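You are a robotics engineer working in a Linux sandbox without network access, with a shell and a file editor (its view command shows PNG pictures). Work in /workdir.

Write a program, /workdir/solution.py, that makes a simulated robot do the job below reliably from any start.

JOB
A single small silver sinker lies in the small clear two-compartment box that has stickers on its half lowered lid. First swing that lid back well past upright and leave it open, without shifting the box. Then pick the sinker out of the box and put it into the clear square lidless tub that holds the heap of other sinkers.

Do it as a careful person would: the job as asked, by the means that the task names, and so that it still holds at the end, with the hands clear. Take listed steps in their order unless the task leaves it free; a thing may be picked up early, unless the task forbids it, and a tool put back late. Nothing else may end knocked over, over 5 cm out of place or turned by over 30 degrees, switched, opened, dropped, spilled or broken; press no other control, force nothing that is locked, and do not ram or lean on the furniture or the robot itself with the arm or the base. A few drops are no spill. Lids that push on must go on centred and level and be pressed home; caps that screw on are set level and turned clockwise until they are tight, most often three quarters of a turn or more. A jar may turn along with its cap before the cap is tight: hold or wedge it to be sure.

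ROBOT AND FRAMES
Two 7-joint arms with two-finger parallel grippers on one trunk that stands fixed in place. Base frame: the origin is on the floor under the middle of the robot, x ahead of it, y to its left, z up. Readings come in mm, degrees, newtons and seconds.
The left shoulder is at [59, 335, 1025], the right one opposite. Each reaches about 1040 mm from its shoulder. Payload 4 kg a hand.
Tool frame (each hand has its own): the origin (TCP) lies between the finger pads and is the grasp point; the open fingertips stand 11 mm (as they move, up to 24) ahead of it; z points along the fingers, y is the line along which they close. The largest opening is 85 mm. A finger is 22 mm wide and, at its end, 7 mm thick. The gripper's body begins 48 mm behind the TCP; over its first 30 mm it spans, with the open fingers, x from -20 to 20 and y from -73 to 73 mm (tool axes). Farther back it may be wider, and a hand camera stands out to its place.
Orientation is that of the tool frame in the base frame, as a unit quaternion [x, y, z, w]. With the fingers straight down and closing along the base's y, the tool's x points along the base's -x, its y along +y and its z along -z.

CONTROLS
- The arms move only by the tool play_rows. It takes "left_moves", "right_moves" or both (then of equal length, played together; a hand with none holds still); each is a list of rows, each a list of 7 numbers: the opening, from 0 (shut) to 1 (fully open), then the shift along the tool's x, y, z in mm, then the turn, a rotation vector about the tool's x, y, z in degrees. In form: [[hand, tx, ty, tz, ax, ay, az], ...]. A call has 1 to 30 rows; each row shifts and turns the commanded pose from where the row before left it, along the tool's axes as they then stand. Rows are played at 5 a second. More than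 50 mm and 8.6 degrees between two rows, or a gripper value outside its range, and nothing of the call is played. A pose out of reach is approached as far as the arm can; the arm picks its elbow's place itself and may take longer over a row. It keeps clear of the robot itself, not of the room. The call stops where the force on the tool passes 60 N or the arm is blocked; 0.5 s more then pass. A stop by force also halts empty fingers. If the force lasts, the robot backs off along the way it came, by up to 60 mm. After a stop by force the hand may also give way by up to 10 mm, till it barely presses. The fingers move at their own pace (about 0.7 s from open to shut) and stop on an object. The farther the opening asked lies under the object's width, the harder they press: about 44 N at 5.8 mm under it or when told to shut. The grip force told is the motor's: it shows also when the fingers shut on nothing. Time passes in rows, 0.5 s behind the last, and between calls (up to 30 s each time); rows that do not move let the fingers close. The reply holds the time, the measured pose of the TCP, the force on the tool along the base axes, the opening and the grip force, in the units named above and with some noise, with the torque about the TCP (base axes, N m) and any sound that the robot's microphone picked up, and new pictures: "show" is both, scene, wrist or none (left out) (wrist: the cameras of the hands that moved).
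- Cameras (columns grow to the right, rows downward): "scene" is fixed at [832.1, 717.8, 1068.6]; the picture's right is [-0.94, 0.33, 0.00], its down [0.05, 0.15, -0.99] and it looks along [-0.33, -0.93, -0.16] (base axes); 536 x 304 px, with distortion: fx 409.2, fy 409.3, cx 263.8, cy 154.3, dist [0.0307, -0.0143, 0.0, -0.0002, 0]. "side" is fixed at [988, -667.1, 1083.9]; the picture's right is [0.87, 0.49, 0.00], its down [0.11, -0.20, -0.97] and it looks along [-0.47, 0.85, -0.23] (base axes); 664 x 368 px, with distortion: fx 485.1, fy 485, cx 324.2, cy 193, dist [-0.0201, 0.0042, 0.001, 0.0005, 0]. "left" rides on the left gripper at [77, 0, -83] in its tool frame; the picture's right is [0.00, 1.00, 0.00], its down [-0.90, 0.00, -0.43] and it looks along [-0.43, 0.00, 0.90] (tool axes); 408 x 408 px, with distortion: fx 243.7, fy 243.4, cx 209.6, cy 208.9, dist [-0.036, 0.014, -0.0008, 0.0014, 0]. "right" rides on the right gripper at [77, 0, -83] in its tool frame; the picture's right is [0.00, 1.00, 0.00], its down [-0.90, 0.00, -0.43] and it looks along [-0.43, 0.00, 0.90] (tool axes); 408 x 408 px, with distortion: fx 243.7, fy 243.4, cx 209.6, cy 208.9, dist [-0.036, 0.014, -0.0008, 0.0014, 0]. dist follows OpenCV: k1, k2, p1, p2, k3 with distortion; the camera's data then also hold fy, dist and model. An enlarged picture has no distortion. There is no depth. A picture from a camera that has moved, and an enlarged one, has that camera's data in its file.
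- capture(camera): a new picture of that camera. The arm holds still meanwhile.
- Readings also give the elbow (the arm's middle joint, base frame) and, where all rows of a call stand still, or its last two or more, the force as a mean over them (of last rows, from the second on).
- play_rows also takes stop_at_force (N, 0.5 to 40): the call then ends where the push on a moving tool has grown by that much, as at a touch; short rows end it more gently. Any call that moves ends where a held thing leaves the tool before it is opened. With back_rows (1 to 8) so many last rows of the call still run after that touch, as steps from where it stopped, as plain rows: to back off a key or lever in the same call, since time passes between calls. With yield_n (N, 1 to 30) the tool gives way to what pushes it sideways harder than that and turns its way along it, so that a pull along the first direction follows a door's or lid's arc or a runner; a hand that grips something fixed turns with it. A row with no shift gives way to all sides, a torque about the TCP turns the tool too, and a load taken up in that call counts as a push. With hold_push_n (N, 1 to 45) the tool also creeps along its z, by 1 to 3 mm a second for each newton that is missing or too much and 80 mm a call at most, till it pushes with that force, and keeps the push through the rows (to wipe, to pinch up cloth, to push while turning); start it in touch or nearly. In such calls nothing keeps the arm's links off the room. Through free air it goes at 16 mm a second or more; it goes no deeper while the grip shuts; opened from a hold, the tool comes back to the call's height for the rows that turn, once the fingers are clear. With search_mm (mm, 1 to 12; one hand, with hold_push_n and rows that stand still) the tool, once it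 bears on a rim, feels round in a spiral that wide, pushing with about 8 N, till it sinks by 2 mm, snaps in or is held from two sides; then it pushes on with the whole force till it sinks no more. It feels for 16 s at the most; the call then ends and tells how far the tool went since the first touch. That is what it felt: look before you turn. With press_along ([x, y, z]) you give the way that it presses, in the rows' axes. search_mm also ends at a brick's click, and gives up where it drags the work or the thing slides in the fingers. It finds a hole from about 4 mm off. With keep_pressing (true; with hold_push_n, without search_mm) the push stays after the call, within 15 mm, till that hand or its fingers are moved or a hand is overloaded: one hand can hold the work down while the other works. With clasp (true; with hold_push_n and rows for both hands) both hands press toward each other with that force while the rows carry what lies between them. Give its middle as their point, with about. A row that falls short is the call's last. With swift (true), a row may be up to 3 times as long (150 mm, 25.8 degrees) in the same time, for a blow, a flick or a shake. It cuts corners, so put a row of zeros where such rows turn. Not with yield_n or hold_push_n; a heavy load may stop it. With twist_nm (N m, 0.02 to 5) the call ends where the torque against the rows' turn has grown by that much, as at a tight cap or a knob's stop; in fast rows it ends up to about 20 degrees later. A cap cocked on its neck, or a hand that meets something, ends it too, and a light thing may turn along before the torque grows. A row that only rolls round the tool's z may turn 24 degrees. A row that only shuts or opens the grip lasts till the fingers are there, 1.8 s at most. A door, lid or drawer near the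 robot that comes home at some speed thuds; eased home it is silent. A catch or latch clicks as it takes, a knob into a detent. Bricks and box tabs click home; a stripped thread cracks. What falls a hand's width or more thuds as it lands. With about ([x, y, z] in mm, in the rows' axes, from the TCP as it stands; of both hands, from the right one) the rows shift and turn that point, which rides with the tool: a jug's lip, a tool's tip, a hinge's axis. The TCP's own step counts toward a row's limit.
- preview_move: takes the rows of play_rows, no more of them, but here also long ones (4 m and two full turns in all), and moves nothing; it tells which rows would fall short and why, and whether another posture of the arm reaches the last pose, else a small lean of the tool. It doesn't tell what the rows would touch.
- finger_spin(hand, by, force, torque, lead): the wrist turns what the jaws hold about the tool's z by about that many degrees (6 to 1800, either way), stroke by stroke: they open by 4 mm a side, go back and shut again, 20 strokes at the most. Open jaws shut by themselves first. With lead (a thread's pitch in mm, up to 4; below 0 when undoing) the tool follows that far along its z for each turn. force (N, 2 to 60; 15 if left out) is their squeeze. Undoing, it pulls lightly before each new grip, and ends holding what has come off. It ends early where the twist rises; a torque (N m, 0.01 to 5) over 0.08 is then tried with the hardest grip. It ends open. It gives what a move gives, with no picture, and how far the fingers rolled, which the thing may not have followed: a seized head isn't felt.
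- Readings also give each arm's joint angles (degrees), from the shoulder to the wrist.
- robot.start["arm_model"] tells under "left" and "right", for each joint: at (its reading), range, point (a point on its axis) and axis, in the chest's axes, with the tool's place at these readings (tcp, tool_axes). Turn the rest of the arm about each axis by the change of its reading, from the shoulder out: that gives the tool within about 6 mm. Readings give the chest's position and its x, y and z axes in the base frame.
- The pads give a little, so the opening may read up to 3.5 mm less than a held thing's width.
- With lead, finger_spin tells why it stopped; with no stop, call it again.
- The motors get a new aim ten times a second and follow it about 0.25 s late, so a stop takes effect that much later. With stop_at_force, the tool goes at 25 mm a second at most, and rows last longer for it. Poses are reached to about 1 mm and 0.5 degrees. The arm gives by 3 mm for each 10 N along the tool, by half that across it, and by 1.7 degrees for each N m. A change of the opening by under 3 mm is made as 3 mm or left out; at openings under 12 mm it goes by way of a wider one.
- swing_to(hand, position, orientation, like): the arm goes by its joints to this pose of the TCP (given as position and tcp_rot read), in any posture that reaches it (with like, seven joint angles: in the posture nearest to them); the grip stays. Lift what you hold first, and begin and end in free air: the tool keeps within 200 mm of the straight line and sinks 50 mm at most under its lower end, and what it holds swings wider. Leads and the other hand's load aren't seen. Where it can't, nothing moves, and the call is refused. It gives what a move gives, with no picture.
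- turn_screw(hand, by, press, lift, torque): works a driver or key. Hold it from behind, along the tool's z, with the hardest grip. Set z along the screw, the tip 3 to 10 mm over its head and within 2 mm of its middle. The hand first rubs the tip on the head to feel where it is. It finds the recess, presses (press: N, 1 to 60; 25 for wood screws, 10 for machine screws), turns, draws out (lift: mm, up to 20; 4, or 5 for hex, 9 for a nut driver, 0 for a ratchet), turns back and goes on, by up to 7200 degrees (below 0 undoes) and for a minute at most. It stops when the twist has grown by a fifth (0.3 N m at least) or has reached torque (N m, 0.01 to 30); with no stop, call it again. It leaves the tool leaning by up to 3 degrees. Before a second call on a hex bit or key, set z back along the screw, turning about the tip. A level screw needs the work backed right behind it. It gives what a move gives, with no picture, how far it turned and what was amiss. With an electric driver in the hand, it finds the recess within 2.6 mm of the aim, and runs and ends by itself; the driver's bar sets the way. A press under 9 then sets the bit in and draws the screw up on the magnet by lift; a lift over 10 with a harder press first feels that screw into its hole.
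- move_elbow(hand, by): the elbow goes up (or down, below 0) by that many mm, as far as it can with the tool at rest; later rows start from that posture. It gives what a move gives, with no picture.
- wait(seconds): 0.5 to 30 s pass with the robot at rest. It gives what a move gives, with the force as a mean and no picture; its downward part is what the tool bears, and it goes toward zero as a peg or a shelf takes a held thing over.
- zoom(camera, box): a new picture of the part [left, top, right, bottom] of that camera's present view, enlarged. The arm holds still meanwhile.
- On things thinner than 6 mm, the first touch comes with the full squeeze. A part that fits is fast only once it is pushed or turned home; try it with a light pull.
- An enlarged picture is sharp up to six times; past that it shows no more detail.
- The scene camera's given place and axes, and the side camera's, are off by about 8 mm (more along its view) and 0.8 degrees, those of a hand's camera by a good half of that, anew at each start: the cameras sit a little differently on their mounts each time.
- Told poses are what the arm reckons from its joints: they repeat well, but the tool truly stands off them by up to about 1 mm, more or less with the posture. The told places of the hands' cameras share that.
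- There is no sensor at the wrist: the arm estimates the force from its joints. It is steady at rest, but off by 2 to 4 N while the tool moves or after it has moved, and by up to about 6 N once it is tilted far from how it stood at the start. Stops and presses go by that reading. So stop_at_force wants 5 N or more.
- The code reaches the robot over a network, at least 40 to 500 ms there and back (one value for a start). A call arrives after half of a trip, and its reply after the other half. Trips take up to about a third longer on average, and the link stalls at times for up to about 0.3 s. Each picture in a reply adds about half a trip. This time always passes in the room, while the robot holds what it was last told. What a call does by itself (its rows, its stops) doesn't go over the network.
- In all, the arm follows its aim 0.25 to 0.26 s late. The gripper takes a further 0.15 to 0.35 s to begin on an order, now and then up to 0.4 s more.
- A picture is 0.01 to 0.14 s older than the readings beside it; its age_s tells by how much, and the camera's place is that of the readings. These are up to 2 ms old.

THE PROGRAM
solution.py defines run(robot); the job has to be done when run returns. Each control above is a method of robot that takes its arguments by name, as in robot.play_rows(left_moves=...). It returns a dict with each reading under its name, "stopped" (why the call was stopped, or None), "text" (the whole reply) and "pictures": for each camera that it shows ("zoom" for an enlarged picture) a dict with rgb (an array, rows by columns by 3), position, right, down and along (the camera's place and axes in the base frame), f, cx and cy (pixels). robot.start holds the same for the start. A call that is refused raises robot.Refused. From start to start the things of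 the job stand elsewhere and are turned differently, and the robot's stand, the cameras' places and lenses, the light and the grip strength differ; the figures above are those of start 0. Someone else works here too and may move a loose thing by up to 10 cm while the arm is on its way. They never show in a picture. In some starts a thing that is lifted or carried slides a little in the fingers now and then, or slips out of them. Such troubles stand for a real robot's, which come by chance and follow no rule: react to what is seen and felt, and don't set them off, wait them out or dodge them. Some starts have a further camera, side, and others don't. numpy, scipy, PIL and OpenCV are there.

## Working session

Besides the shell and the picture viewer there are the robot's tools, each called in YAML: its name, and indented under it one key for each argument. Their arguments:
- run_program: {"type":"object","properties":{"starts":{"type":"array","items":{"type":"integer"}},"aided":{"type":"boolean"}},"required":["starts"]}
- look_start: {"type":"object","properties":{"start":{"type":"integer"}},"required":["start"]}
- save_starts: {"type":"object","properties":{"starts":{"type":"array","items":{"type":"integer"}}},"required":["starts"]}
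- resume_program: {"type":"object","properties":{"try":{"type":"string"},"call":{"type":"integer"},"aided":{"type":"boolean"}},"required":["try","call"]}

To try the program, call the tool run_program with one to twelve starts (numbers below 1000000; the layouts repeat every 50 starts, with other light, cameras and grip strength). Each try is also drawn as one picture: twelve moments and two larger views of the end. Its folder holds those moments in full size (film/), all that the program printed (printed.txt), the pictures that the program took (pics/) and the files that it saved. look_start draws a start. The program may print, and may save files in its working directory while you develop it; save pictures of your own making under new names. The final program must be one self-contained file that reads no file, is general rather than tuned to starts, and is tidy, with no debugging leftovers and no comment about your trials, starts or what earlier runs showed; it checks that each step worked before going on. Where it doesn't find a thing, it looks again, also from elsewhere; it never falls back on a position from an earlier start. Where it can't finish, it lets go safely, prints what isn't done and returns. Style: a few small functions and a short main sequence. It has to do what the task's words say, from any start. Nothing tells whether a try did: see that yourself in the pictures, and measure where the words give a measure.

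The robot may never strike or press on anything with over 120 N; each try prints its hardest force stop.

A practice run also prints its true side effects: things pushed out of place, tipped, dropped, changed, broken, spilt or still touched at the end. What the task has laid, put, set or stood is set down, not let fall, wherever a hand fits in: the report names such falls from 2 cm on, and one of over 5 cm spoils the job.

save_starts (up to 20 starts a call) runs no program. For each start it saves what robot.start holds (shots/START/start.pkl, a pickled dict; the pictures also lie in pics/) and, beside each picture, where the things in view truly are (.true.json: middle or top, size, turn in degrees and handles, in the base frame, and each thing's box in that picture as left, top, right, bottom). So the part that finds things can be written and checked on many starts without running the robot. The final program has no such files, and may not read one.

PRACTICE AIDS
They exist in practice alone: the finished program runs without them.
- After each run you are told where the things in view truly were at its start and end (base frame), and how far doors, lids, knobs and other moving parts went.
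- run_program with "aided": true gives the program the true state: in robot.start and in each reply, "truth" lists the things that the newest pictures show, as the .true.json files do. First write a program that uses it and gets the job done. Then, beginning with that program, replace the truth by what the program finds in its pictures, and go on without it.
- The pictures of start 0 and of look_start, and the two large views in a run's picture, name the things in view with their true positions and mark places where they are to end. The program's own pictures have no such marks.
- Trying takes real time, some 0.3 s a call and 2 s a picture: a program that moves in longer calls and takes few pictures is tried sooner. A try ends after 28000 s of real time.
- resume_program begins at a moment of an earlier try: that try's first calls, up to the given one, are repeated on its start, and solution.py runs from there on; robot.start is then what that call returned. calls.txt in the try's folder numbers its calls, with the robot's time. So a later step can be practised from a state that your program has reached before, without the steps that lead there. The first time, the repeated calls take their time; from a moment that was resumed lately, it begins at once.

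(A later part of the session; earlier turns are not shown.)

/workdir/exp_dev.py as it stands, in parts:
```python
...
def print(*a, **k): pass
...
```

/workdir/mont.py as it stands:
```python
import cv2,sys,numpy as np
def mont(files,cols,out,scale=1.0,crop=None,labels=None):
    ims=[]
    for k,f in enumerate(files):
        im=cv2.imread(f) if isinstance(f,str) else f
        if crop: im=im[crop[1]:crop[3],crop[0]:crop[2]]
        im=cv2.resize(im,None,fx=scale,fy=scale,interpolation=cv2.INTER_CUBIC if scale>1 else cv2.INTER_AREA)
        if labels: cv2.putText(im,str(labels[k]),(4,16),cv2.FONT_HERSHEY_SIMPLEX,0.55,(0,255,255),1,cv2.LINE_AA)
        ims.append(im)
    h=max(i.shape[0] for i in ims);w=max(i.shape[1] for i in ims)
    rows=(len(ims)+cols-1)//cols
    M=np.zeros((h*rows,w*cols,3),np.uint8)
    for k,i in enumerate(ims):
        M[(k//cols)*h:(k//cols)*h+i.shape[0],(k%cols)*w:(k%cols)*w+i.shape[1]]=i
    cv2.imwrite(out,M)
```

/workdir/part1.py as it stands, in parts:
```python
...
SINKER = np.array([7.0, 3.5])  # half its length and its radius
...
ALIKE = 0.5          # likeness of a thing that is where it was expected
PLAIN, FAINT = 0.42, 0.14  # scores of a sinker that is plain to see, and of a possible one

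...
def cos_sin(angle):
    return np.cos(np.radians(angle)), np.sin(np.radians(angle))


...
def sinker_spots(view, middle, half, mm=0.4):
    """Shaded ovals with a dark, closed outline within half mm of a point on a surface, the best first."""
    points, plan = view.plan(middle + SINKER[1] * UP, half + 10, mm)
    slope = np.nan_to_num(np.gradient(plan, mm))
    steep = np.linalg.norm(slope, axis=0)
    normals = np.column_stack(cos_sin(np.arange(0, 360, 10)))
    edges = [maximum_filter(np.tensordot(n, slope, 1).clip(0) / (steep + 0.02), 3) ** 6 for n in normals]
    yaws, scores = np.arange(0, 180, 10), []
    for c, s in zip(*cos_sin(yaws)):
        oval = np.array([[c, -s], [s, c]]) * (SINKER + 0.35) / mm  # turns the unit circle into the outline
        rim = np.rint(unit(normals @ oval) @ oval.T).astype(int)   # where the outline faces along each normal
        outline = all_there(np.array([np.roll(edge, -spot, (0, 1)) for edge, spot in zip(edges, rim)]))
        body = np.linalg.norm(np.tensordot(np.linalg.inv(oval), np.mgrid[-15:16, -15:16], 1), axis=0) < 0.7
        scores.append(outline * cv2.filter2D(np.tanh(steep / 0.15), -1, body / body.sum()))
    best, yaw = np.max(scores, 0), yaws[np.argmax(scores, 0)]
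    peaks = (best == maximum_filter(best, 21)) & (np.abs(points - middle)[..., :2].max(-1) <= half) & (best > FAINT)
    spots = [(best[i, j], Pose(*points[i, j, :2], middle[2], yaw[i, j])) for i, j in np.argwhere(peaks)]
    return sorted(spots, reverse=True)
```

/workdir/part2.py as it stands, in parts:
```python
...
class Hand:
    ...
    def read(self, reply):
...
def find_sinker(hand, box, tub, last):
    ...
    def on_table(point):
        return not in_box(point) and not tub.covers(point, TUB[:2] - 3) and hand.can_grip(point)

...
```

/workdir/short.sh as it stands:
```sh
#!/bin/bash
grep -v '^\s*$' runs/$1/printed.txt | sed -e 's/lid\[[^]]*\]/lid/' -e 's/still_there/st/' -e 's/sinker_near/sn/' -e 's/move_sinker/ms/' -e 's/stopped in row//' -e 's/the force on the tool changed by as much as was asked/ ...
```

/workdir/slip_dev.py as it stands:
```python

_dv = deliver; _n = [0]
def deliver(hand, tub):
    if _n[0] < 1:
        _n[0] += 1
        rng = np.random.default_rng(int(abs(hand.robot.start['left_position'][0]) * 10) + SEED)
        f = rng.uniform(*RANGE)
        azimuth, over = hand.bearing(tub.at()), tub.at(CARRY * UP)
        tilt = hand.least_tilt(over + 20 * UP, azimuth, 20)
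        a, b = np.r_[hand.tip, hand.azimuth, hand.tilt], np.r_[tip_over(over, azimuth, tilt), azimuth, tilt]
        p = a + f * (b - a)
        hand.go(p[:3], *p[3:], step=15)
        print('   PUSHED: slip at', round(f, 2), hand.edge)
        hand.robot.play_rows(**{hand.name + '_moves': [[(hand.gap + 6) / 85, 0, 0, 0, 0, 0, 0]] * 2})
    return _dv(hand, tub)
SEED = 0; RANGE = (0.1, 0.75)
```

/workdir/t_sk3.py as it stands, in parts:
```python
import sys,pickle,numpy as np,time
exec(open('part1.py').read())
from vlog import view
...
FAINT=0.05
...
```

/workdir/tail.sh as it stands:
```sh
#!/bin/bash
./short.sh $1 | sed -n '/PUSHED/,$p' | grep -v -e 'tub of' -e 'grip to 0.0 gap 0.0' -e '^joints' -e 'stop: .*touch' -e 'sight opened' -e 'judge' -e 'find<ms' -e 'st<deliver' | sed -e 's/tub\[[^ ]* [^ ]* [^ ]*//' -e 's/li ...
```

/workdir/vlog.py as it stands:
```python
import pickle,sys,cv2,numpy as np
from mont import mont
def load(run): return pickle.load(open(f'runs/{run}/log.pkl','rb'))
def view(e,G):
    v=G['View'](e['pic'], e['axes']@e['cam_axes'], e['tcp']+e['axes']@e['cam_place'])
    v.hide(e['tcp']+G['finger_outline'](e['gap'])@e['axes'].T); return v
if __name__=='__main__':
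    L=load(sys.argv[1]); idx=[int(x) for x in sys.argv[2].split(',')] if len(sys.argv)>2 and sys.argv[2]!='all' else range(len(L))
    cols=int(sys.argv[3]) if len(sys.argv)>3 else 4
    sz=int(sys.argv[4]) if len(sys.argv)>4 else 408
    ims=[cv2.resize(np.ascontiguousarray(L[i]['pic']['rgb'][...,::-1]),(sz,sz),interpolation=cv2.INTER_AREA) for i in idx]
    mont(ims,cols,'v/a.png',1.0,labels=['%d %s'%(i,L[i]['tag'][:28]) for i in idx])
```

View /workdir/v/a.png

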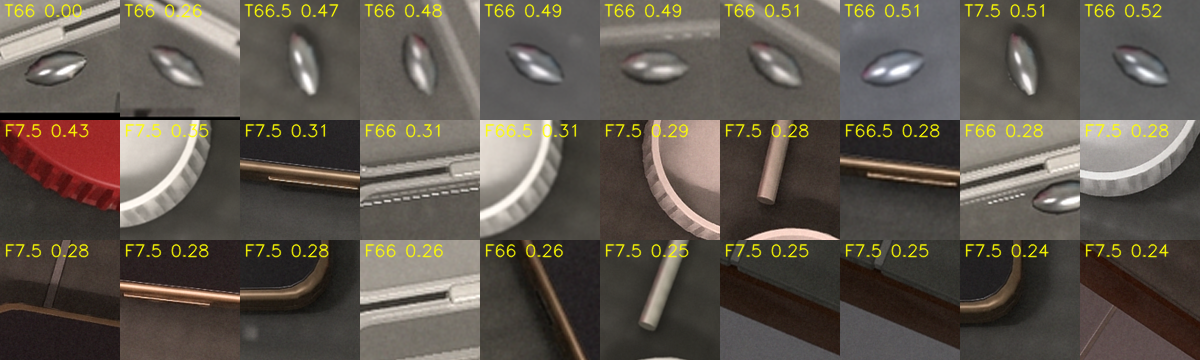

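```bash
cd /workdir && for o in "NEG=1;PAD=0;K=12;EPS=0.01" "NEG=1;PAD=0.2;K=20;EPS=0.005" "NEG=1;PAD=0.2;K=20;EPS=0.005;CORE=0.25" "NEG=1;PAD=0;K=20;EPS=0.005;CORE=0.2"; do echo "== $o"; python t_sk3.py v/d5.py "$o" | cut -c1-150; done
```

```text
== NEG=1;PAD=0;K=12;EPS=0.01
4 14 true [0.74 0.75 0.78 0.78 0.78 0.78] med 0.78 false [0. 0. 0. 0. 0. 0.] err mean [-0.14  0.13 -0.46] max [0.95 2.83 4.  ]
7 30 true [0.67 0.67 0.69 0.69 0.7  0.7 ] med 0.72 false [0.   0.   0.05 0.08 0.08 0.13] err mean [-0.29 -0.11  0.  ] max [1.61 2.83 9.  ]
7.5 108 true [0.57 0.58 0.63 0.64 0.68  nan] med 0.63 false [0.31 0.31 0.32 0.37 0.39 0.5 ] err mean [-1.69 -0.36  1.4 ] max [2.04 1.19 5.  ]
66 58 true [0.19 0.31 0.51 0.53 0.53 0.54] med 0.63 false [0.24 0.25 0.27 0.3  0.31 0.33] err mean [-1.35  0.9   2.09] max [ 3.33  3.79 32.  ]
66.5 27 true [0.55 0.61 0.62 0.63  nan  nan] med 0.62 false [0.24 0.24 0.25 0.25 0.3  0.32] err mean [-1.59 -0.48  1.25] max [2.73 1.49 5.  ]
23s
== NEG=1;PAD=0.2;K=20;EPS=0.005
4 14 true [0.76 0.78 0.79 0.79 0.79 0.8 ] med 0.80 false [0. 0. 0. 0. 0. 0.] err mean [-0.05  0.07 -0.46] max [0.95 2.43 4.  ]
7 30 true [0.71 0.71 0.71 0.72 0.72 0.73] med 0.75 false [0.   0.   0.   0.07 0.09 0.12] err mean [-0.26 -0.06  0.  ] max [1.35 2.43 7.  ]
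7.5 108 true [0.53 0.54 0.59 0.63 0.66  nan] med 0.59 false [0.29 0.29 0.29 0.29 0.34 0.44] err mean [-1.53 -0.36  1.4 ] max [2.11 0.79 8.  ]
66 58 true [0.   0.28 0.49 0.5  0.52 0.53] med 0.62 false [0.21 0.21 0.23 0.25 0.26 0.3 ] err mean [-1.25  0.76  0.91] max [ 2.93  2.59 16.  ]
66.5 27 true [0.5  0.59 0.6  0.62  nan  nan] med 0.60 false [0.22 0.22 0.22 0.23 0.24 0.27] err mean [-1.59 -0.38  1.25] max [2.33 1.49 5.  ]
23s
== NEG=1;PAD=0.2;K=20;EPS=0.005;CORE=0.25
4 14 true [0.67 0.71 0.72 0.72 0.72 0.73] med 0.73 false [0. 0. 0. 0. 0. 0.] err mean [-0.01  0.07 -0.46] max [0.95 2.43 4.  ]
7 30 true [0.61 0.63 0.63 0.63 0.65 0.65] med 0.66 false [0.   0.   0.06 0.07 0.07 0.09] err mean [-0.22 -0.06  0.  ] max [1.35 2.43 7.  ]
7.5 108 true [0.46 0.47 0.51 0.55 0.58  nan] med 0.51 false [0.24 0.25 0.26 0.27 0.27 0.36] err mean [-1.53 -0.52 -0.6 ] max [2.11 1.59 8.  ]
66 58 true [0.14 0.24 0.42 0.44 0.47 0.47] med 0.55 false [0.19 0.19 0.19 0.22 0.23 0.26] err mean [-1.18  0.89  1.8 ] max [ 3.33  4.19 32.  ]
66.5 27 true [0.44 0.52 0.52 0.54  nan  nan] med 0.52 false [0.19 0.19 0.2  0.21 0.22 0.23] err mean [-1.59 -0.38  1.25] max [2.33 1.49 5.  ]
23s
== NEG=1;PAD=0;K=20;EPS=0.005;CORE=0.2
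4 14 true [0.68 0.72 0.74 0.75 0.75 0.75] med 0.75 false [0. 0. 0. 0. 0. 0.] err mean [-0.17  0.19 -0.46] max [0.95 2.83 4.  ]
7 30 true [0.61 0.62 0.63 0.65 0.65 0.66] med 0.68 false [0.   0.07 0.08 0.09 0.11 0.11] err mean [-0.31 -0.1   0.  ] max [1.61 2.83 9.  ]
7.5 108 true [0.52 0.53 0.57 0.59 0.64  nan] med 0.57 false [0.27 0.27 0.28 0.3  0.32 0.44] err mean [-1.69 -0.36  1.4 ] max [2.04 1.19 5.  ]
66 58 true [0.17 0.28 0.48 0.48 0.51 0.52] med 0.58 false [0.21 0.22 0.24 0.25 0.25 0.28] err mean [-1.36  0.87  1.23] max [ 3.33  3.79 32.  ]
66.5 27 true [0.5  0.56 0.58 0.59  nan  nan] med 0.57 false [0.21 0.21 0.22 0.24 0.25 0.25] err mean [-1.69 -0.48  1.25] max [2.73 1.49 5.  ]
24s
```

```bash
cd /workdir && python - <<'EOF'
s=open('part1.py').read()
s=s.replace('"""Shaded ovals with a dark, closed outline within','"""Shaded ovals with a closed outline within')
s=s.replace("maximum_filter(np.tensordot(n, slope, 1).clip(0) / (steep + 0.02), 3) ** 6","maximum_filter((np.tensordot(n, slope, 1) / (steep + 0.005)) ** 20, 3)")
s=s.replace("(SINKER + 0.35) / mm","(SINKER + 0.3) / mm")
s=s.replace('PLAIN, FAINT = 0.42, 0.14','PLAIN, FAINT = 0.46, 0.27')
open('part1.py','w').write(s)
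EOF
python t_sk3.py v/none.py | cut -c1-150; cat part1.py part2.py devlog.py slip_dev.py > solution.py
```

```text
4 14 true [0.76 0.77 0.78 0.79 0.79 0.79] med 0.79 false [0. 0. 0. 0. 0. 0.] err mean [ 0.02  0.04 -0.46] max [0.95 2.43 4.  ]
7 30 true [0.7  0.71 0.71 0.72 0.72 0.72] med 0.75 false [0.   0.   0.   0.   0.09 0.13] err mean [-0.26 -0.06  0.  ] max [1.35 2.43 7.  ]
7.5 108 true [0.53 0.53 0.57 0.61 0.65  nan] med 0.57 false [0.28 0.28 0.28 0.29 0.34 0.44] err mean [-1.45 -0.36  1.4 ] max [2.03 0.79 8.  ]
66 58 true [0.   0.27 0.48 0.5  0.52 0.53] med 0.61 false [0.22 0.22 0.23 0.24 0.25 0.28] err mean [-1.14  0.75  0.32] max [ 2.93  2.59 10.  ]
66.5 27 true [0.49 0.56 0.59 0.61  nan  nan] med 0.57 false [0.21 0.22 0.22 0.23 0.24 0.27] err mean [-1.59 -0.28  1.25] max [2.33 1.49 5.  ]
67s
```

run_program:
  starts: [201,206,215,224]
  aided: true

```text
start 201: the program ran to its end; ended at 197 s after 104 calls; force stops 0; side effects: none; picture: runs/033_start201/film.png
truly, at the start (base frame, mm): labelled sorting box lid middle [717.0, 120.0, 826.0], turned to 44.9 degrees (shut 0.0, open 182.0); spare sinker middle [700.0, 87.0, 767.0], turned -90.0 degrees; sinker tub middle [679.0, -234.0, 778.0], turned 12.0 degrees; sinker middle [631.0, -220.0, 767.0], turned -100.0 degrees; sinker middle [640.0, -207.0, 767.0], turned -116.0 degrees; sinker middle [635.0, -239.0, 767.0], turned -112.0 degrees; sinker middle [644.0, -229.0, 767.0], turned -28.0 degrees; sinker middle [649.0, -215.0, 767.0], turned -93.0 degrees; sinker middle [652.0, -193.0, 767.0], turned 51.0 degrees; sinker middle [645.0, -243.0, 767.0], turned -159.0 degrees; sinker middle [648.0, -252.0, 767.0], turned -166.0 degrees; sinker middle [663.0, -193.0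, 767.0], turned 82.0 degrees; sinker middle [663.0, -211.0, 767.0], turned 24.0 degrees; sinker middle [658.0, -239.0, 767.0], turned -47.0 degrees; sinker middle [651.0, -268.0, 767.0], turned -64.0 degrees; sinker middle [665.0, -228.0, 767.0], turned -87.0 degrees
truly, at the end (base frame, mm): labelled sorting box lid middle [790.0, 120.0, 803.0], turned to 157.8 degrees (shut 0.0, open 182.0); spare sinker middle [680.0, -232.0, 767.0], turned 177.0 degrees; sinker tub middle [679.0, -234.0, 778.0], turned 12.0 degrees; sinker middle [635.0, -239.0, 767.0], turned -112.0 degrees; sinker middle [651.0, -268.0, 767.0], turned -64.0 degrees; sinker middle [648.0, -252.0, 767.0], turned -166.0 degrees; sinker middle [631.0, -220.0, 767.0], turned -100.0 degrees; sinker middle [645.0, -243.0, 767.0], turned -159.0 degrees; sinker middle [644.0, -229.0, 767.0], turned -28.0 degrees; sinker middle [666.0, -278.0, 767.0], turned -63.0 degrees; sinker middle [662.0, -262.0, 767.0], turned 79.0 degrees; sinker middle [658.0, -239.0, 767.0], turned -47.0 degrees; sinker middle [640.0, -207.0, 767.0], turned -116.0 degrees; sinker middle [674.0, -266.0, 767.0], turned 40.0 degrees; sinker middle [649.0, -215.0, 767.0], turned -93.0 degrees; sinker middle [678.0, -277.0, 767.0], turned -115.0 degrees
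truly, parts that move: labelled sorting box lid turns from 0 (shut) to 182 (open) degrees: 44.9 at the start, 44.9 to 157.8 on the way, 157.8 at the end; pliers handle turns from 0 (shut) to 28 (open) degrees: 0 at the start, 0 to 0 on the way, 0 at the end

start 206: the program ran to its end; ended at 202 s after 104 calls; force stops 0; side effects: none; picture: runs/033_start206/film.png
truly, at the start (base frame, mm): labelled sorting box lid middle [767.0, 70.0, 826.0], turned to 44.9 degrees (shut 0.0, open 182.0); sinker tub middle [660.0, -324.0, 778.0], turned -152.0 degrees; sinker middle [622.0, -292.0, 767.0], turned -70.0 degrees; sinker middle [638.0, -278.0, 767.0], turned -123.0 degrees; sinker middle [621.0, -306.0, 767.0], turned -169.0 degrees; sinker middle [635.0, -290.0, 767.0], turned 0.0 degrees; sinker middle [623.0, -318.0, 767.0], turned 9.0 degrees; sinker middle [649.0, -282.0, 767.0], turned 82.0 degrees; sinker middle [643.0, -298.0, 767.0], turned 22.0 degrees; sinker middle [639.0, -311.0, 767.0], turned -156.0 degrees; sinker middle [660.0, -278.0, 767.0], turned 133.0 degrees; sinker middle [656.0, -292.0, 767.0], turned -123.0 degrees; sinker middle [635.0, -325.0, 767.0], turned 16.0 degrees; sinker middle [632.0, -337.0, 767.0], turned -170.0 degrees; sinker middle [648.0, -319.0, 767.0], turned -61.0 degrees; sinker middle [669.0, -292.0, 767.0], turned -85.0 degrees
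truly, at the end (base frame, mm): labelled sorting box lid middle [841.0, 70.0, 804.0], turned to 156.5 degrees (shut 0.0, open 182.0); spare sinker middle [664.0, -329.0, 767.0], turned -143.0 degrees; sinker tub middle [660.0, -324.0, 778.0], turned -152.0 degrees; sinker middle [621.0, -306.0, 767.0], turned -169.0 degrees; sinker middle [623.0, -318.0, 767.0], turned 9.0 degrees; sinker middle [622.0, -292.0, 767.0], turned -70.0 degrees; sinker middle [632.0, -337.0, 767.0], turned -170.0 degrees; sinker middle [635.0, -325.0, 767.0], turned 16.0 degrees; sinker middle [635.0, -290.0, 767.0], turned 0.0 degrees; sinker middle [639.0, -311.0, 767.0], turned -156.0 degrees; sinker middle [644.0, -342.0, 767.0], turned 13.0 degrees; sinker middle [643.0, -298.0, 767.0], turned 22.0 degrees; sinker middle [638.0, -278.0, 767.0], turned -123.0 degrees; sinker middle [648.0, -319.0, 767.0], turned -61.0 degrees; sinker middle [651.0, -350.0, 767.0], turned 41.0 degrees; sinker middle [649.0, -282.0, 767.0], turned 82.0 degrees
truly, parts that move: labelled sorting box lid turns from 0 (shut) to 182 (open) degrees: 44.9 at the start, 44.9 to 156.5 on the way, 156.5 at the end; pliers handle turns from 0 (shut) to 28 (open) degrees: 0 at the start, 0 to 0 on the way, 0 at the end

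start 215: the program ran to its end; ended at 827 s after 558 calls; force stops 0; side effects: spare sinker was let fall 3 cm into its place; picture: runs/033_start215/film.png
truly, at the start (base frame, mm): labelled sorting box lid middle [767.0, 70.0, 826.0], turned to 44.9 degrees (shut 0.0, open 182.0); sinker tub middle [740.0, -143.0, 778.0], turned 145.0 degrees; sinker middle [710.0, -177.0, 767.0], turned 133.0 degrees; sinker middle [712.0, -156.0, 767.0], turned -3.0 degrees; sinker middle [713.0, -147.0, 767.0], turned -22.0 degrees; sinker middle [718.0, -168.0, 767.0], turned -65.0 degrees; sinker middle [716.0, -137.0, 767.0], turned -50.0 degrees; sinker middle [721.0, -183.0, 767.0], turned -145.0 degrees; sinker middle [716.0, -124.0, 767.0], turned 127.0 degrees; sinker middle [729.0, -191.0, 767.0], turned -176.0 degrees; sinker middle [730.0, -161.0, 767.0], turned -18.0 degrees; sinker middle [732.0, -151.0, 767.0], turned 130.0 degrees; sinker middle [734.0, -171.0, 767.0], turned 157.0 degrees; sinker middle [728.0, -121.0, 767.0], turned -47.0 degrees; sinker middle [728.0, -108.0, 767.0], turned -54.0 degrees; sinker middle [739.0, -130.0, 767.0], turned -124.0 degrees
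truly, at the end (base frame, mm): labelled sorting box lid middle [840.0, 69.0, 804.0], turned to 156.2 degrees (shut 0.0, open 182.0); spare sinker middle [831.0, -88.0, 764.0], turned 93.0 degrees; sinker tub middle [740.0, -143.0, 778.0], turned 145.0 degrees; sinker middle [710.0, -177.0, 767.0], turned 133.0 degrees; sinker middle [721.0, -183.0, 767.0], turned -145.0 degrees; sinker middle [729.0, -191.0, 767.0], turned -176.0 degrees; sinker middle [718.0, -168.0, 767.0], turned -65.0 degrees; sinker middle [712.0, -156.0, 767.0], turned -3.0 degrees; sinker middle [713.0, -147.0, 767.0], turned -22.0 degrees; sinker middle [734.0, -171.0, 767.0], turned 157.0 degrees; sinker middle [747.0, -190.0, 767.0], turned 17.0 degrees; sinker middle [730.0, -161.0, 767.0], turned -18.0 degrees; sinker middle [716.0, -137.0, 767.0], turned -50.0 degrees; sinker middle [746.0, -178.0, 767.0], turned 41.0 degrees; sinker middle [732.0, -151.0, 767.0], turned 130.0 degrees; sinker middle [716.0, -124.0, 767.0], turned 127.0 degrees
truly, parts that move: labelled sorting box lid turns from 0 (shut) to 182 (open) degrees: 44.9 at the start, 44.9 to 156.2 on the way, 156.2 at the end

start 224: the program ran to its end; ended at 231 s after 104 calls; force stops 0; side effects: none; picture: runs/033_start224/film.png
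truly, at the start (base frame, mm): labelled sorting box lid middle [767.0, 70.0, 826.0], turned to 44.9 degrees (shut 0.0, open 182.0); sinker tub middle [734.0, -236.0, 778.0], turned -52.0 degrees; sinker middle [692.0, -226.0, 767.0], turned -127.0 degrees; sinker middle [689.0, -244.0, 767.0], turned -126.0 degrees; sinker middle [704.0, -216.0, 767.0], turned 130.0 degrees; sinker middle [709.0, -199.0, 767.0], turned -175.0 degrees; sinker middle [701.0, -233.0, 767.0], turned 16.0 degrees; sinker middle [695.0, -255.0, 767.0], turned -178.0 degrees; sinker middle [711.0, -210.0, 767.0], turned 137.0 degrees; sinker middle [693.0, -266.0, 767.0], turned -23.0 degrees; sinker middle [703.0, -246.0, 767.0], turned -23.0 degrees; sinker middle [725.0, -187.0, 767.0], turned -164.0 degrees; sinker middle [723.0, -203.0, 767.0], turned -91.0 degrees; sinker middle [714.0, -236.0, 767.0], turned 70.0 degrees; sinker middle [720.0, -220.0, 767.0], turned -110.0 degrees; sinker middle [705.0, -267.0, 767.0], turned 100.0 degrees
truly, at the end (base frame, mm): labelled sorting box lid middle [841.0, 70.0, 803.0], turned to 157.2 degrees (shut 0.0, open 182.0); spare sinker middle [740.0, -242.0, 767.0], turned 122.0 degrees; sinker tub middle [734.0, -236.0, 778.0], turned -52.0 degrees; sinker middle [693.0, -266.0, 767.0], turned -23.0 degrees; sinker middle [689.0, -244.0, 767.0], turned -126.0 degrees; sinker middle [695.0, -255.0, 767.0], turned -178.0 degrees; sinker middle [705.0, -267.0, 767.0], turned 100.0 degrees; sinker middle [709.0, -279.0, 767.0], turned 30.0 degrees; sinker middle [692.0, -226.0, 767.0], turned -127.0 degrees; sinker middle [703.0, -246.0, 767.0], turned -23.0 degrees; sinker middle [701.0, -233.0, 767.0], turned 16.0 degrees; sinker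 middle [711.0, -258.0, 767.0], turned 123.0 degrees; sinker middle [724.0, -278.0, 767.0], turned -69.0 degrees; sinker middle [704.0, -216.0, 767.0], turned 130.0 degrees; sinker middle [714.0, -236.0, 767.0], turned 70.0 degrees; sinker middle [725.0, -259.0, 767.0], turned -55.0 degrees
truly, parts that move: labelled sorting box lid turns from 0 (shut) to 182 (open) degrees: 44.9 at the start, 44.9 to 157.2 on the way, 157.2 at the end
```

```bash
cd /workdir && for r in 201 206 215 224; do echo "=== $r"; ./tail.sh 033_start$r | grep -v -e 'grip to [12]' -e 'sinker_spots ()' -e 'find_sinker<ms<run' | sed -e 's/ box\[.*//' | cut -c1-130 | tail -22; done
```

```text
=== 201
   PUSHED: slip at 0.26 [692.5   2.7 805.9]
      sinker_spots ((0.44, [689.9  -5.2 760.8  80.    0. ]))
  #18 r sn<find_sinker<ms t=153.8 edge [624.9 -32.3 886.1] az 28 tilt 25 gap 0.0 | sinker[691, -5, 764]/-108.0 
      sinker_spots ((0.53, [690.1  -5.4 760.8  70.    0. ]))
      plan_grasp Grasp(70,0,7.0,[2.9 8.  0. ])
  #19 r sn<pick t=159.3 edge [688.7  -7.6 808.3] az 70 tilt -0 gap 16.6 | sinker[691, -5, 764]/-108.0 
      sinker_spots ((0.66, [690.7  -5.6 760.8  70.    0. ]))
  #20 r sn<pick t=163.3 edge [689.8  -8.2 769.3] az 70 tilt -0 gap 16.6 | sinker[691, -5, 764]/-108.0 
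      sinker_spots ((0.78, [690.7  -5.6 760.8  70.    0. ]))
      feel_down True off [ 0.1 -0.2 -0.6] at [689.9  -8.2 760.2]
      grip to 0.0 gap 7.0 edge [689.9  -8.1 760.2]
      pick True
  #23 r find<check_end<run t=189.8 edge [635.6  67.9 896.5] az 35 tilt 25 gap 0.0 | sinker[680, -232, 767]/177.0 
Done: the lid is open and the sinker is in the tub.
=== 206
   PUSHED: slip at 0.36 [715.1 -94.7 805.5]
      sinker_spots ((0.48, [712.6 -99.1 761.5  70.    0. ]))
  #18 r sn<find_sinker<ms t=158.3 edge [ 643.6 -116.1  882.9] az 20 tilt 25 gap 0.0 | sinker[714, -99, 764]/-110.0 
      sinker_spots ((0.54, [712.8 -98.9 761.5  70.    0. ]))
      plan_grasp Grasp(70,0,7.0,[2.9 8.  0. ])
  #19 r sn<pick t=165.0 edge [ 712.5 -101.1  810.4] az 70 tilt 0 gap 16.6 | sinker[714, -99, 764]/-110.0 
      sinker_spots ((0.66, [713.8 -99.5 761.5  70.    0. ]))
  #20 r sn<pick t=169.7 edge [ 713.2 -101.7  768.1] az 70 tilt 0 gap 16.6 | sinker[714, -99, 764]/-110.0 
      sinker_spots ((0.75, [714.2 -99.5 761.5  70.    0. ]))
      feel_down True off [ 0.1 -0.3 -1.4] at [ 713.4 -102.1  760.1]
      grip to 0.0 gap 7.0 edge [ 713.4 -102.1  760. ]
      pick True
  #23 r find<check_end<run t=196.2 edge [683.8  29.2 894. ] az 31 tilt 25 gap 0.0 | sinker[664, -329, 767]/-143.0 
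Done: the lid is open and the sinker is in the tub.
=== 215
  #137 r sn<find_sinker<ms t=726.0 edge [ 762.7 -103.1  889.5] az 19 tilt 25 gap 13.7 | sinker[835, -88, 764]/89.0 
      sinker_spots ((0.57, [832.8 -86.9 761.3  90.    0. ]))
      plan_grasp Grasp(60,24,9.3,[4.5 7.7 4.5])
  #138 r sn<pick t=730.6 edge [832.5 -88.4 809.2] az 60 tilt 24 gap 19.5 | sinker[835, -88, 764]/89.0 
      sinker_spots ((0.60, [833.8 -88.3 761.3  90.    0. ]))
  #139 r sn<pick t=734.3 edge [832.3 -89.  769.4] az 60 tilt 24 gap 19.5 | sinker[835, -88, 764]/89.0 
      sinker_spots ((0.67, [834.2 -88.3 761.3  90.    0. ]))
      feel_down False off [ 2.3 -1.1  7.2] at [835.9 -90.3 768.4]
      pick False
      sinker_spots ((0.71, [ 781.8 -139.5  761.2   70.     0. ]), (0.69, [ 741.  -117.5  761.2  140.     0. ]), (0.68, [ 754.6 -11
      sinker_spots ((0.68, [ 726.6 -105.9  761.2  130.     0. ]), (0.67, [ 726.2 -118.7  761.2  140.     0. ]), (0.66, [ 714.6 -12
      sinker_spots ((0.63, [ 779.8 -121.9  761.2   70.     0. ]), (0.50, [832.2 -86.7 761.2  80.    0. ]))
  #153 r sn<find_sinker<ms t=802.0 edge [ 762.4 -103.1  888.7] az 19 tilt 25 gap 13.3 | sinker[832, -88, 764]/90.0 
      sinker_spots ((0.54, [830.  -86.5 761.2  90.    0. ]))
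      plan_grasp Grasp(50,20,10.5,[5.7 6.8 3.8])
  #154 r sn<pick t=806.8 edge [828.2 -87.2 808.6] az 50 tilt 20 gap 20.3 | sinker[832, -88, 764]/90.0 
      sinker_spots ((0.52, [831.4 -87.9 761.2 100.    0. ]))
  #155 r sn<pick t=810.4 edge [830.5 -89.6 769.2] az 50 tilt 20 gap 20.3 | sinker[832, -88, 764]/90.0 
      sinker_spots ((0.70, [832.2 -88.7 761.2 100.    0. ]))
      feel_down False off [0.3 0.3 7.2] at [831.5 -89.5 768.4]
      pick False
Not done: the sinker could not be picked up
=== 224
   PUSHED: slip at 0.62 [ 737.2 -133.7  806. ]
      sinker_spots ((0.66, [ 738.4 -189.3  760.7    0.     0. ]), (0.57, [ 756.8 -193.3  760.7  170.     0. ]), (0.52, [ 736.4 -13
  #18 r sn<find_sinker<ms t=182.3 edge [ 665.4 -149.5  884.4] az 17 tilt 25 gap 0.0 | sinker[739, -133, 764]/-141.0 
      sinker_spots ((0.59, [ 736.6 -133.1  760.7   40.     0. ]))
      plan_grasp Grasp(50,0,7.3,[ 5.1  6.1 -0. ])
  #19 r sn<pick t=188.7 edge [ 733.8 -135.7  808.6] az 50 tilt -0 gap 16.7 | sinker[739, -133, 764]/-141.0 
      sinker_spots ((0.72, [ 737.6 -134.5  760.7   40.     0. ]))
  #20 r sn<pick t=193.7 edge [ 735.7 -136.6  768.6] az 50 tilt -0 gap 16.7 | sinker[739, -133, 764]/-141.0 
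      sinker_spots ((0.74, [ 737.6 -134.9  760.7   40.     0. ]))
      feel_down True off [ 0.2 -0.6 -0.2] at [ 735.8 -137.7  760.5]
      grip to 0.0 gap 7.3 edge [ 735.8 -137.6  760.4]
      pick True
  #23 r find<check_end<run t=223.1 edge [680.7  31.4 895.2] az 30 tilt 25 gap 0.0 | sinker[740, -242, 767]/122.0 
Done: the lid is open and the sinker is in the tub.
```

```bash
cd /workdir && ./tail.sh 033_start215 | grep -v -e 'grip to [12]' -e 'sinker_spots' -e 'find_sinker<ms<run' | sed -e 's/ box\[.*//' | cut -c1-130 | head -36; python vlog.py 033_start215 152,153,154,155 4 380
```

```text
   PUSHED: slip at 0.17 [747.4   5.  806.1]
  #25 r sn<find_sinker<ms t=175.6 edge [ 762.  -103.1  889.4] az 18 tilt 25 gap 0.0 | sinker[839, -88, 764]/89.0 
      plan_grasp Grasp(60,26,9.3,[4.4 7.6 4.8])
  #26 r sn<pick t=180.9 edge [837.1 -89.  808.5] az 60 tilt 26 gap 18.7 | sinker[839, -88, 764]/89.0 
  #27 r sn<pick t=184.4 edge [836.9 -90.3 769.7] az 60 tilt 26 gap 18.7 | sinker[839, -88, 764]/89.0 
      feel_down False off [0.9 1.2 7.4] at [839.7 -88.8 768.7]
      pick False
  #41 r sn<find_sinker<ms t=252.4 edge [ 762.6 -103.5  888.6] az 19 tilt 25 gap 12.9 | sinker[839, -88, 764]/89.0 
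      plan_grasp Grasp(60,26,9.3,[4.4 7.6 4.8])
  #42 r sn<pick t=256.9 edge [837.1 -87.5 808.7] az 60 tilt 26 gap 18.7 | sinker[839, -88, 764]/89.0 
  #43 r sn<pick t=260.4 edge [837.3 -89.5 769.5] az 60 tilt 26 gap 18.7 | sinker[839, -88, 764]/89.0 
      feel_down False off [-0.3  0.3  7.7] at [837.8 -88.9 768.7]
      pick False
  #57 r sn<find_sinker<ms t=332.6 edge [ 762.  -102.4  889.4] az 18 tilt 25 gap 12.9 | sinker[839, -88, 764]/89.0 
      plan_grasp Grasp(60,26,9.3,[4.4 7.6 4.8])
  #58 r sn<pick t=337.1 edge [836.6 -88.3 810. ] az 60 tilt 26 gap 18.7 | sinker[839, -88, 764]/89.0 
  #59 r sn<pick t=340.7 edge [838.3 -89.  769.4] az 60 tilt 26 gap 18.7 | sinker[839, -88, 764]/89.0 
      feel_down False off [0.1 1.2 7.4] at [839.3 -88.8 768.7]
      pick False
  #73 r sn<find_sinker<ms t=412.2 edge [ 763.4 -102.3  889.2] az 19 tilt 25 gap 12.9 | sinker[839, -88, 764]/89.0 
      plan_grasp Grasp(60,26,9.3,[4.4 7.6 4.8])
  #74 r sn<pick t=416.9 edge [836.8 -88.6 810.1] az 60 tilt 26 gap 18.7 | sinker[839, -88, 764]/89.0 
  #75 r sn<pick t=420.4 edge [837.8 -88.8 769.4] az 60 tilt 26 gap 18.7 | sinker[839, -88, 764]/89.0 
      feel_down False off [ 0.8 -0.1  7.3] at [838.9 -89.3 768.6]
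      pick False
  #89 r sn<find_sinker<ms t=491.3 edge [ 762.8 -103.5  889.2] az 18 tilt 25 gap 12.9 | sinker[835, -88, 764]/89.0 
      plan_grasp Grasp(50,21,10.5,[5.7 6.8 3.9])
  #90 r sn<pick t=495.6 edge [831.5 -88.1 809.4] az 50 tilt 21 gap 20.7 | sinker[835, -88, 764]/89.0 
  #91 r sn<pick t=499.1 edge [833.  -90.3 769.4] az 50 tilt 21 gap 20.7 | sinker[835, -88, 764]/89.0 
      feel_down False off [ 0.1 -0.1  7.2] at [832.9 -89.5 768.4]
      pick False
  #105 r sn<find_sinker<ms t=568.4 edge [ 762.6 -102.6  890.2] az 18 tilt 25 gap 14.8 | sinker[835, -88, 764]/89.0 
      plan_grasp Grasp(60,24,9.3,[4.5 7.7 4.5])
  #106 r sn<pick t=573.5 edge [831.7 -88.5 808.4] az 60 tilt 24 gap 19.5 | sinker[835, -88, 764]/89.0 
  #107 r sn<pick t=577.1 edge [833.2 -89.3 769.3] az 60 tilt 24 gap 19.5 | sinker[835, -88, 764]/89.0 
      feel_down False off [ 0.  -0.1  7.7] at [833.6 -90.2 768.8]
```

View /workdir/v/a.png

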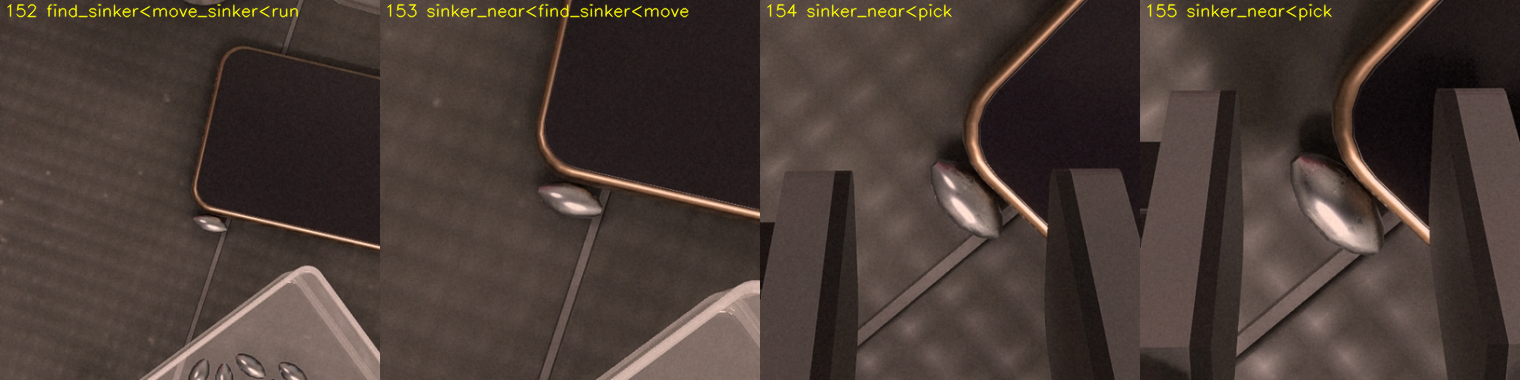

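```bash
cd /workdir && sed -i 's/not tub.covers(point, TUB\[:2\] - 3)/not tub.covers(point, TUB[:2])/' part2.py && cat > move_dev.py <<'EOF'

_R = {}
def _off(p, tag, lo=50):
    a, r = _R['rng'].uniform(0, 360), _R['rng'].uniform(lo, 100)
    c, s = cos_sin(a); print('   PUSHED', tag, round(r * c), round(r * s))
    return p._replace(x=p.x + r * c, y=p.y + r * s, yaw=p.yaw + _R['rng'].uniform(-15, 15))
_sv = survey
def survey(hands):
    _R['rng'] = np.random.default_rng(int(abs(hands[0].robot.start['left_position'][0]) * 10))
    box, tub = _sv(hands)
    return _off(box, 'box'), _off(tub, 'tub')
_dv = deliver
def deliver(hand, tub):
    return _dv(hand, _off(tub, 'tub at deliver', 20))
_ce = check_end
def check_end(hand, box):
    return _ce(hand, _off(box, 'box at end'))
EOF
cat part1.py part2.py devlog.py move_dev.py > solution.py
```

```text
(no output)
```

run_program:
  starts: [252,258,263,269,275]

```text
start 252: the program ran to its end; ended at 185 s after 87 calls; force stops 0; side effects: none; picture: runs/034_start252/film.png
truly, at the start (base frame, mm): labelled sorting box lid middle [767.0, 120.0, 826.0], turned to 44.9 degrees (shut 0.0, open 182.0); sinker tub middle [679.0, -137.0, 778.0], turned 140.0 degrees; sinker middle [646.0, -168.0, 767.0], turned 129.0 degrees; sinker middle [650.0, -148.0, 767.0], turned -7.0 degrees; sinker middle [651.0, -139.0, 767.0], turned -27.0 degrees; sinker middle [656.0, -161.0, 767.0], turned -69.0 degrees; sinker middle [657.0, -175.0, 767.0], turned -149.0 degrees; sinker middle [656.0, -129.0, 767.0], turned -54.0 degrees; sinker middle [657.0, -116.0, 767.0], turned 123.0 degrees; sinker middle [664.0, -184.0, 767.0], turned 179.0 degrees; sinker middle [668.0, -155.0, 767.0], turned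 -22.0 degrees; sinker middle [671.0, -164.0, 767.0], turned 153.0 degrees; sinker middle [671.0, -144.0, 767.0], turned 126.0 degrees; sinker middle [668.0, -114.0, 767.0], turned -51.0 degrees; sinker middle [670.0, -101.0, 767.0], turned -59.0 degrees; sinker middle [679.0, -124.0, 767.0], turned -128.0 degrees
truly, at the end (base frame, mm): labelled sorting box lid middle [840.0, 120.0, 804.0], turned to 156.1 degrees (shut 0.0, open 182.0); spare sinker middle [666.0, -135.0, 767.0], turned -27.0 degrees; sinker tub middle [679.0, -137.0, 778.0], turned 140.0 degrees; sinker middle [646.0, -168.0, 767.0], turned 129.0 degrees; sinker middle [657.0, -175.0, 767.0], turned -149.0 degrees; sinker middle [664.0, -184.0, 767.0], turned 179.0 degrees; sinker middle [656.0, -161.0, 767.0], turned -69.0 degrees; sinker middle [650.0, -148.0, 767.0], turned -7.0 degrees; sinker middle [683.0, -184.0, 767.0], turned 13.0 degrees; sinker middle [671.0, -164.0, 767.0], turned 153.0 degrees; sinker middle [651.0, -139.0, 767.0], turned -27.0 degrees; sinker middle [683.0, -172.0, 767.0], turned 36.0 degrees; sinker middle [668.0, -155.0, 767.0], turned -22.0 degrees; sinker middle [698.0, -183.0, 767.0], turned 28.0 degrees; sinker middle [669.0, -145.0, 767.0], turned 126.0 degrees; sinker middle [655.0, -129.0, 767.0], turned -54.0 degrees
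truly, parts that move: labelled sorting box lid turns from 0 (shut) to 182 (open) degrees: 44.9 at the start, 44.9 to 156.1 on the way, 156.1 at the end

start 258: the program ran to its end; ended at 152 s after 87 calls; force stops 0; side effects: none; picture: runs/034_start258/film.png
truly, at the start (base frame, mm): labelled sorting box lid middle [717.0, 120.0, 826.0], turned to 44.9 degrees (shut 0.0, open 182.0); sinker tub middle [686.0, -157.0, 778.0], turned 16.0 degrees; sinker middle [651.0, -155.0, 767.0], turned -23.0 degrees; sinker middle [655.0, -119.0, 767.0], turned 55.0 degrees; sinker middle [653.0, -169.0, 767.0], turned -155.0 degrees; sinker middle [656.0, -178.0, 767.0], turned -162.0 degrees; sinker middle [667.0, -118.0, 767.0], turned 86.0 degrees; sinker middle [668.0, -135.0, 767.0], turned 28.0 degrees; sinker middle [661.0, -193.0, 767.0], turned -59.0 degrees; sinker middle [671.0, -152.0, 767.0], turned -82.0 degrees; sinker middle [677.0, -138.0, 767.0], turned -146.0 degrees; sinker middle [671.0, -187.0, 767.0], turned 84.0 degrees; labelled sorting box middle [699.0, 120.0, 775.0], turned -90.0 degrees; sinker middle [685.0, -146.0, 767.0], turned 2.0 degrees; sinker middle [685.0, -162.0, 767.0], turned -73.0 degrees; sinker middle [683.0, -189.0, 767.0], turned 45.0 degrees
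truly, at the end (base frame, mm): labelled sorting box lid middle [791.0, 120.0, 802.0], turned to 158.8 degrees (shut 0.0, open 182.0); spare sinker middle [686.0, -155.0, 767.0], turned 173.0 degrees; sinker tub middle [686.0, -157.0, 778.0], turned 16.0 degrees; sinker middle [661.0, -193.0, 767.0], turned -59.0 degrees; sinker middle [643.0, -166.0, 767.0], turned -107.0 degrees; sinker middle [656.0, -178.0, 767.0], turned -162.0 degrees; sinker middle [676.0, -202.0, 767.0], turned -58.0 degrees; sinker middle [653.0, -169.0, 767.0], turned -155.0 degrees; sinker middle [671.0, -187.0, 767.0], turned 84.0 degrees; sinker middle [637.0, -147.0, 767.0], turned -96.0 degrees; sinker middle [651.0, -155.0, 767.0], turned -23.0 degrees; sinker middle [689.0, -200.0, 767.0], turned -110.0 degrees; sinker middle [683.0, -189.0, 767.0], turned 45.0 degrees; sinker middle [665.0, -164.0, 767.0], turned -42.0 degrees; sinker middle [698.0, -206.0, 767.0], turned 45.0 degrees; sinker middle [679.0, -175.0, 767.0], turned 138.0 degrees
truly, parts that move: labelled sorting box lid turns from 0 (shut) to 182 (open) degrees: 44.9 at the start, 44.9 to 158.8 on the way, 158.8 at the end; pliers handle turns from 0 (shut) to 28 (open) degrees: 0 at the start, 0 to 0 on the way, 0 at the end; swivel box lid turns from 0 (shut) to 182 (open) degrees: -0 at the start, -0 to -0 on the way, -0 at the end

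start 263: the program ran to its end; ended at 199 s after 87 calls; force stops 0; side effects: none; picture: runs/034_start263/film.png
truly, at the start (base frame, mm): labelled sorting box lid middle [767.0, 70.0, 826.0], turned to 44.9 degrees (shut 0.0, open 182.0); spare sinker middle [750.0, 37.0, 767.0], turned -90.0 degrees; sinker tub middle [693.0, -263.0, 778.0], turned 177.0 degrees; labelled sorting box middle [749.0, 70.0, 775.0], turned -90.0 degrees; sinker middle [664.0, -239.0, 767.0], turned -22.0 degrees; sinker middle [669.0, -228.0, 767.0], turned 160.0 degrees; sinker middle [662.0, -259.0, 767.0], turned 159.0 degrees; sinker middle [677.0, -216.0, 767.0], turned -101.0 degrees; sinker middle [671.0, -251.0, 767.0], turned -15.0 degrees; sinker middle [670.0, -271.0, 767.0], turned -18.0 degrees; sinker middle [682.0, -241.0, 767.0], turned 173.0 degrees; sinker middle [689.0, -221.0, 767.0], turned -31.0 degrees; sinker middle [672.0, -281.0, 767.0], turned 10.0 degrees; sinker middle [685.0, -253.0, 767.0], turned -92.0 degrees; sinker middle [692.0, -232.0, 767.0], turned -9.0 degrees; sinker middle [698.0, -213.0, 767.0], turned -154.0 degrees
truly, at the end (base frame, mm): labelled sorting box lid middle [840.0, 70.0, 803.0], turned to 157.3 degrees (shut 0.0, open 182.0); spare sinker middle [693.0, -265.0, 767.0], turned 145.0 degrees; sinker tub middle [693.0, -263.0, 778.0], turned 177.0 degrees; sinker middle [662.0, -259.0, 767.0], turned 159.0 degrees; sinker middle [672.0, -281.0, 767.0], turned 10.0 degrees; sinker middle [670.0, -271.0, 767.0], turned -18.0 degrees; sinker middle [676.0, -289.0, 767.0], turned 30.0 degrees; sinker middle [664.0, -239.0, 767.0], turned -22.0 degrees; sinker middle [685.0, -308.0, 767.0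], turned 166.0 degrees; sinker middle [671.0, -251.0, 767.0], turned -15.0 degrees; sinker middle [688.0, -296.0, 767.0], turned -33.0 degrees; sinker middle [669.0, -228.0, 767.0], turned 160.0 degrees; sinker middle [690.0, -276.0, 767.0], turned 162.0 degrees; sinker middle [698.0, -307.0, 767.0], turned -113.0 degrees; sinker middle [685.0, -253.0, 767.0], turned -92.0 degrees; sinker middle [695.0, -284.0, 767.0], turned 14.0 degrees
truly, parts that move: labelled sorting box lid turns from 0 (shut) to 182 (open) degrees: 44.9 at the start, 44.9 to 157.3 on the way, 157.3 at the end

start 269: the program ran to its end; ended at 210 s after 104 calls; force stops 0; side effects: none; picture: runs/034_start269/film.png
truly, at the start (base frame, mm): labelled sorting box lid middle [717.0, 70.0, 826.0], turned to 44.9 degrees (shut 0.0, open 182.0); sinker tub middle [669.0, -160.0, 778.0], turned 158.0 degrees; sinker middle [644.0, -160.0, 767.0], turned -37.0 degrees; sinker middle [645.0, -179.0, 767.0], turned 10.0 degrees; sinker middle [658.0, -119.0, 767.0], turned 141.0 degrees; sinker middle [665.0, -148.0, 767.0], turned -111.0 degrees; sinker middle [670.0, -111.0, 767.0], turned -120.0 degrees; sinker middle [673.0, -156.0, 767.0], turned 68.0 degrees; sinker middle [669.0, -209.0, 767.0], turned -163.0 degrees; sinker middle [678.0, -130.0, 767.0], turned -28.0 degrees; sinker middle [677.0, -173.0, 767.0], turned 59.0 degrees; labelled sorting box middle [699.0, 70.0, 775.0], turned -90.0 degrees; sinker middle [686.0, -150.0, 767.0], turned -81.0 degrees; sinker middle [683.0, -193.0, 767.0], turned 54.0 degrees; sinker middle [689.0, -168.0, 767.0], turned 99.0 degrees; sinker middle [691.0, -137.0, 767.0], turned -174.0 degrees
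truly, at the end (base frame, mm): labelled sorting box lid middle [791.0, 71.0, 803.0], turned to 156.9 degrees (shut 0.0, open 182.0); spare sinker middle [666.0, -166.0, 767.0], turned -40.0 degrees; sinker tub middle [669.0, -160.0, 778.0], turned 158.0 degrees; sinker middle [647.0, -200.0, 767.0], turned 146.0 degrees; sinker middle [659.0, -203.0, 767.0], turned -132.0 degrees; sinker middle [645.0, -179.0, 767.0], turned 10.0 degrees; sinker middle [654.0, -189.0, 767.0], turned -52.0 degrees; sinker middle [669.0, -209.0, 767.0], turned -163.0 degrees; sinker middle [643.0, -170.0, 767.0], turned -9.0 degrees; sinker middle [669.0, -189.0, 767.0], turned 170.0 degrees; sinker middle [644.0, -160.0, 767.0], turned -37.0 degrees; sinker middle [664.0, -181.0, 767.0], turned -5.0 degrees; sinker middle [661.0, -172.0, 767.0], turned 145.0 degrees; sinker middle [686.0, -204.0, 767.0], turned 30.0 degrees; sinker middle [641.0, -147.0, 767.0], turned 140.0 degrees; sinker middle [683.0, -193.0, 767.0], turned 54.0 degrees
truly, parts that move: labelled sorting box lid turns from 0 (shut) to 182 (open) degrees: 44.9 at the start, 44.8 to 156.9 on the way, 156.9 at the end; pliers handle turns from 0 (shut) to 28 (open) degrees: 0 at the start, 0 to 0 on the way, 0 at the end

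start 275: the program ran to its end; ended at 161 s after 87 calls; force stops 0; side effects: none; picture: runs/034_start275/film.png
truly, at the start (base frame, mm): labelled sorting box lid middle [767.0, 70.0, 826.0], turned to 44.9 degrees (shut 0.0, open 182.0); sinker tub middle [763.0, -150.0, 778.0], turned -75.0 degrees; sinker middle [714.0, -160.0, 767.0], turned -46.0 degrees; sinker middle [718.0, -139.0, 767.0], turned -150.0 degrees; sinker middle [720.0, -152.0, 767.0], turned 158.0 degrees; sinker middle [723.0, -179.0, 767.0], turned 7.0 degrees; sinker middle [724.0, -167.0, 767.0], turned 76.0 degrees
truly, at the end (base frame, mm): labelled sorting box lid middle [839.0, 70.0, 803.0], turned to 156.9 degrees (shut 0.0, open 182.0); spare sinker middle [769.0, -147.0, 767.0], turned -99.0 degrees; sinker tub middle [763.0, -150.0, 778.0], turned -75.0 degrees; sinker middle [723.0, -179.0, 767.0], turned 7.0 degrees; sinker middle [714.0, -160.0, 767.0], turned -46.0 degrees; sinker middle [724.0, -167.0, 767.0], turned 76.0 degrees; sinker middle [737.0, -184.0, 767.0], turned -92.0 degrees; sinker middle [720.0, -152.0, 767.0], turned 158.0 degrees; sinker middle [734.0, -161.0, 767.0], turned 99.0 degrees; sinker middle [718.0, -139.0, 767.0], turned -150.0 degrees; sinker middle [749.0, -185.0, 767.0], turned 85.0 degrees; sinker middle [731.0, -146.0, 767.0], turned -47.0 degrees; sinker middle [745.0, -167.0, 767.0], turned -79.0 degrees; sinker middle [758.0, -175.0, 767.0], turned 93.0 degrees; sinker middle [734.0, -134.0, 767.0], turned -8.0 degrees; sinker middle [728.0, -124.0, 767.0], turned -151.0 degrees
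truly, parts that move: labelled sorting box lid turns from 0 (shut) to 182 (open) degrees: 44.9 at the start, 44.9 to 156.9 on the way, 156.9 at the end
```

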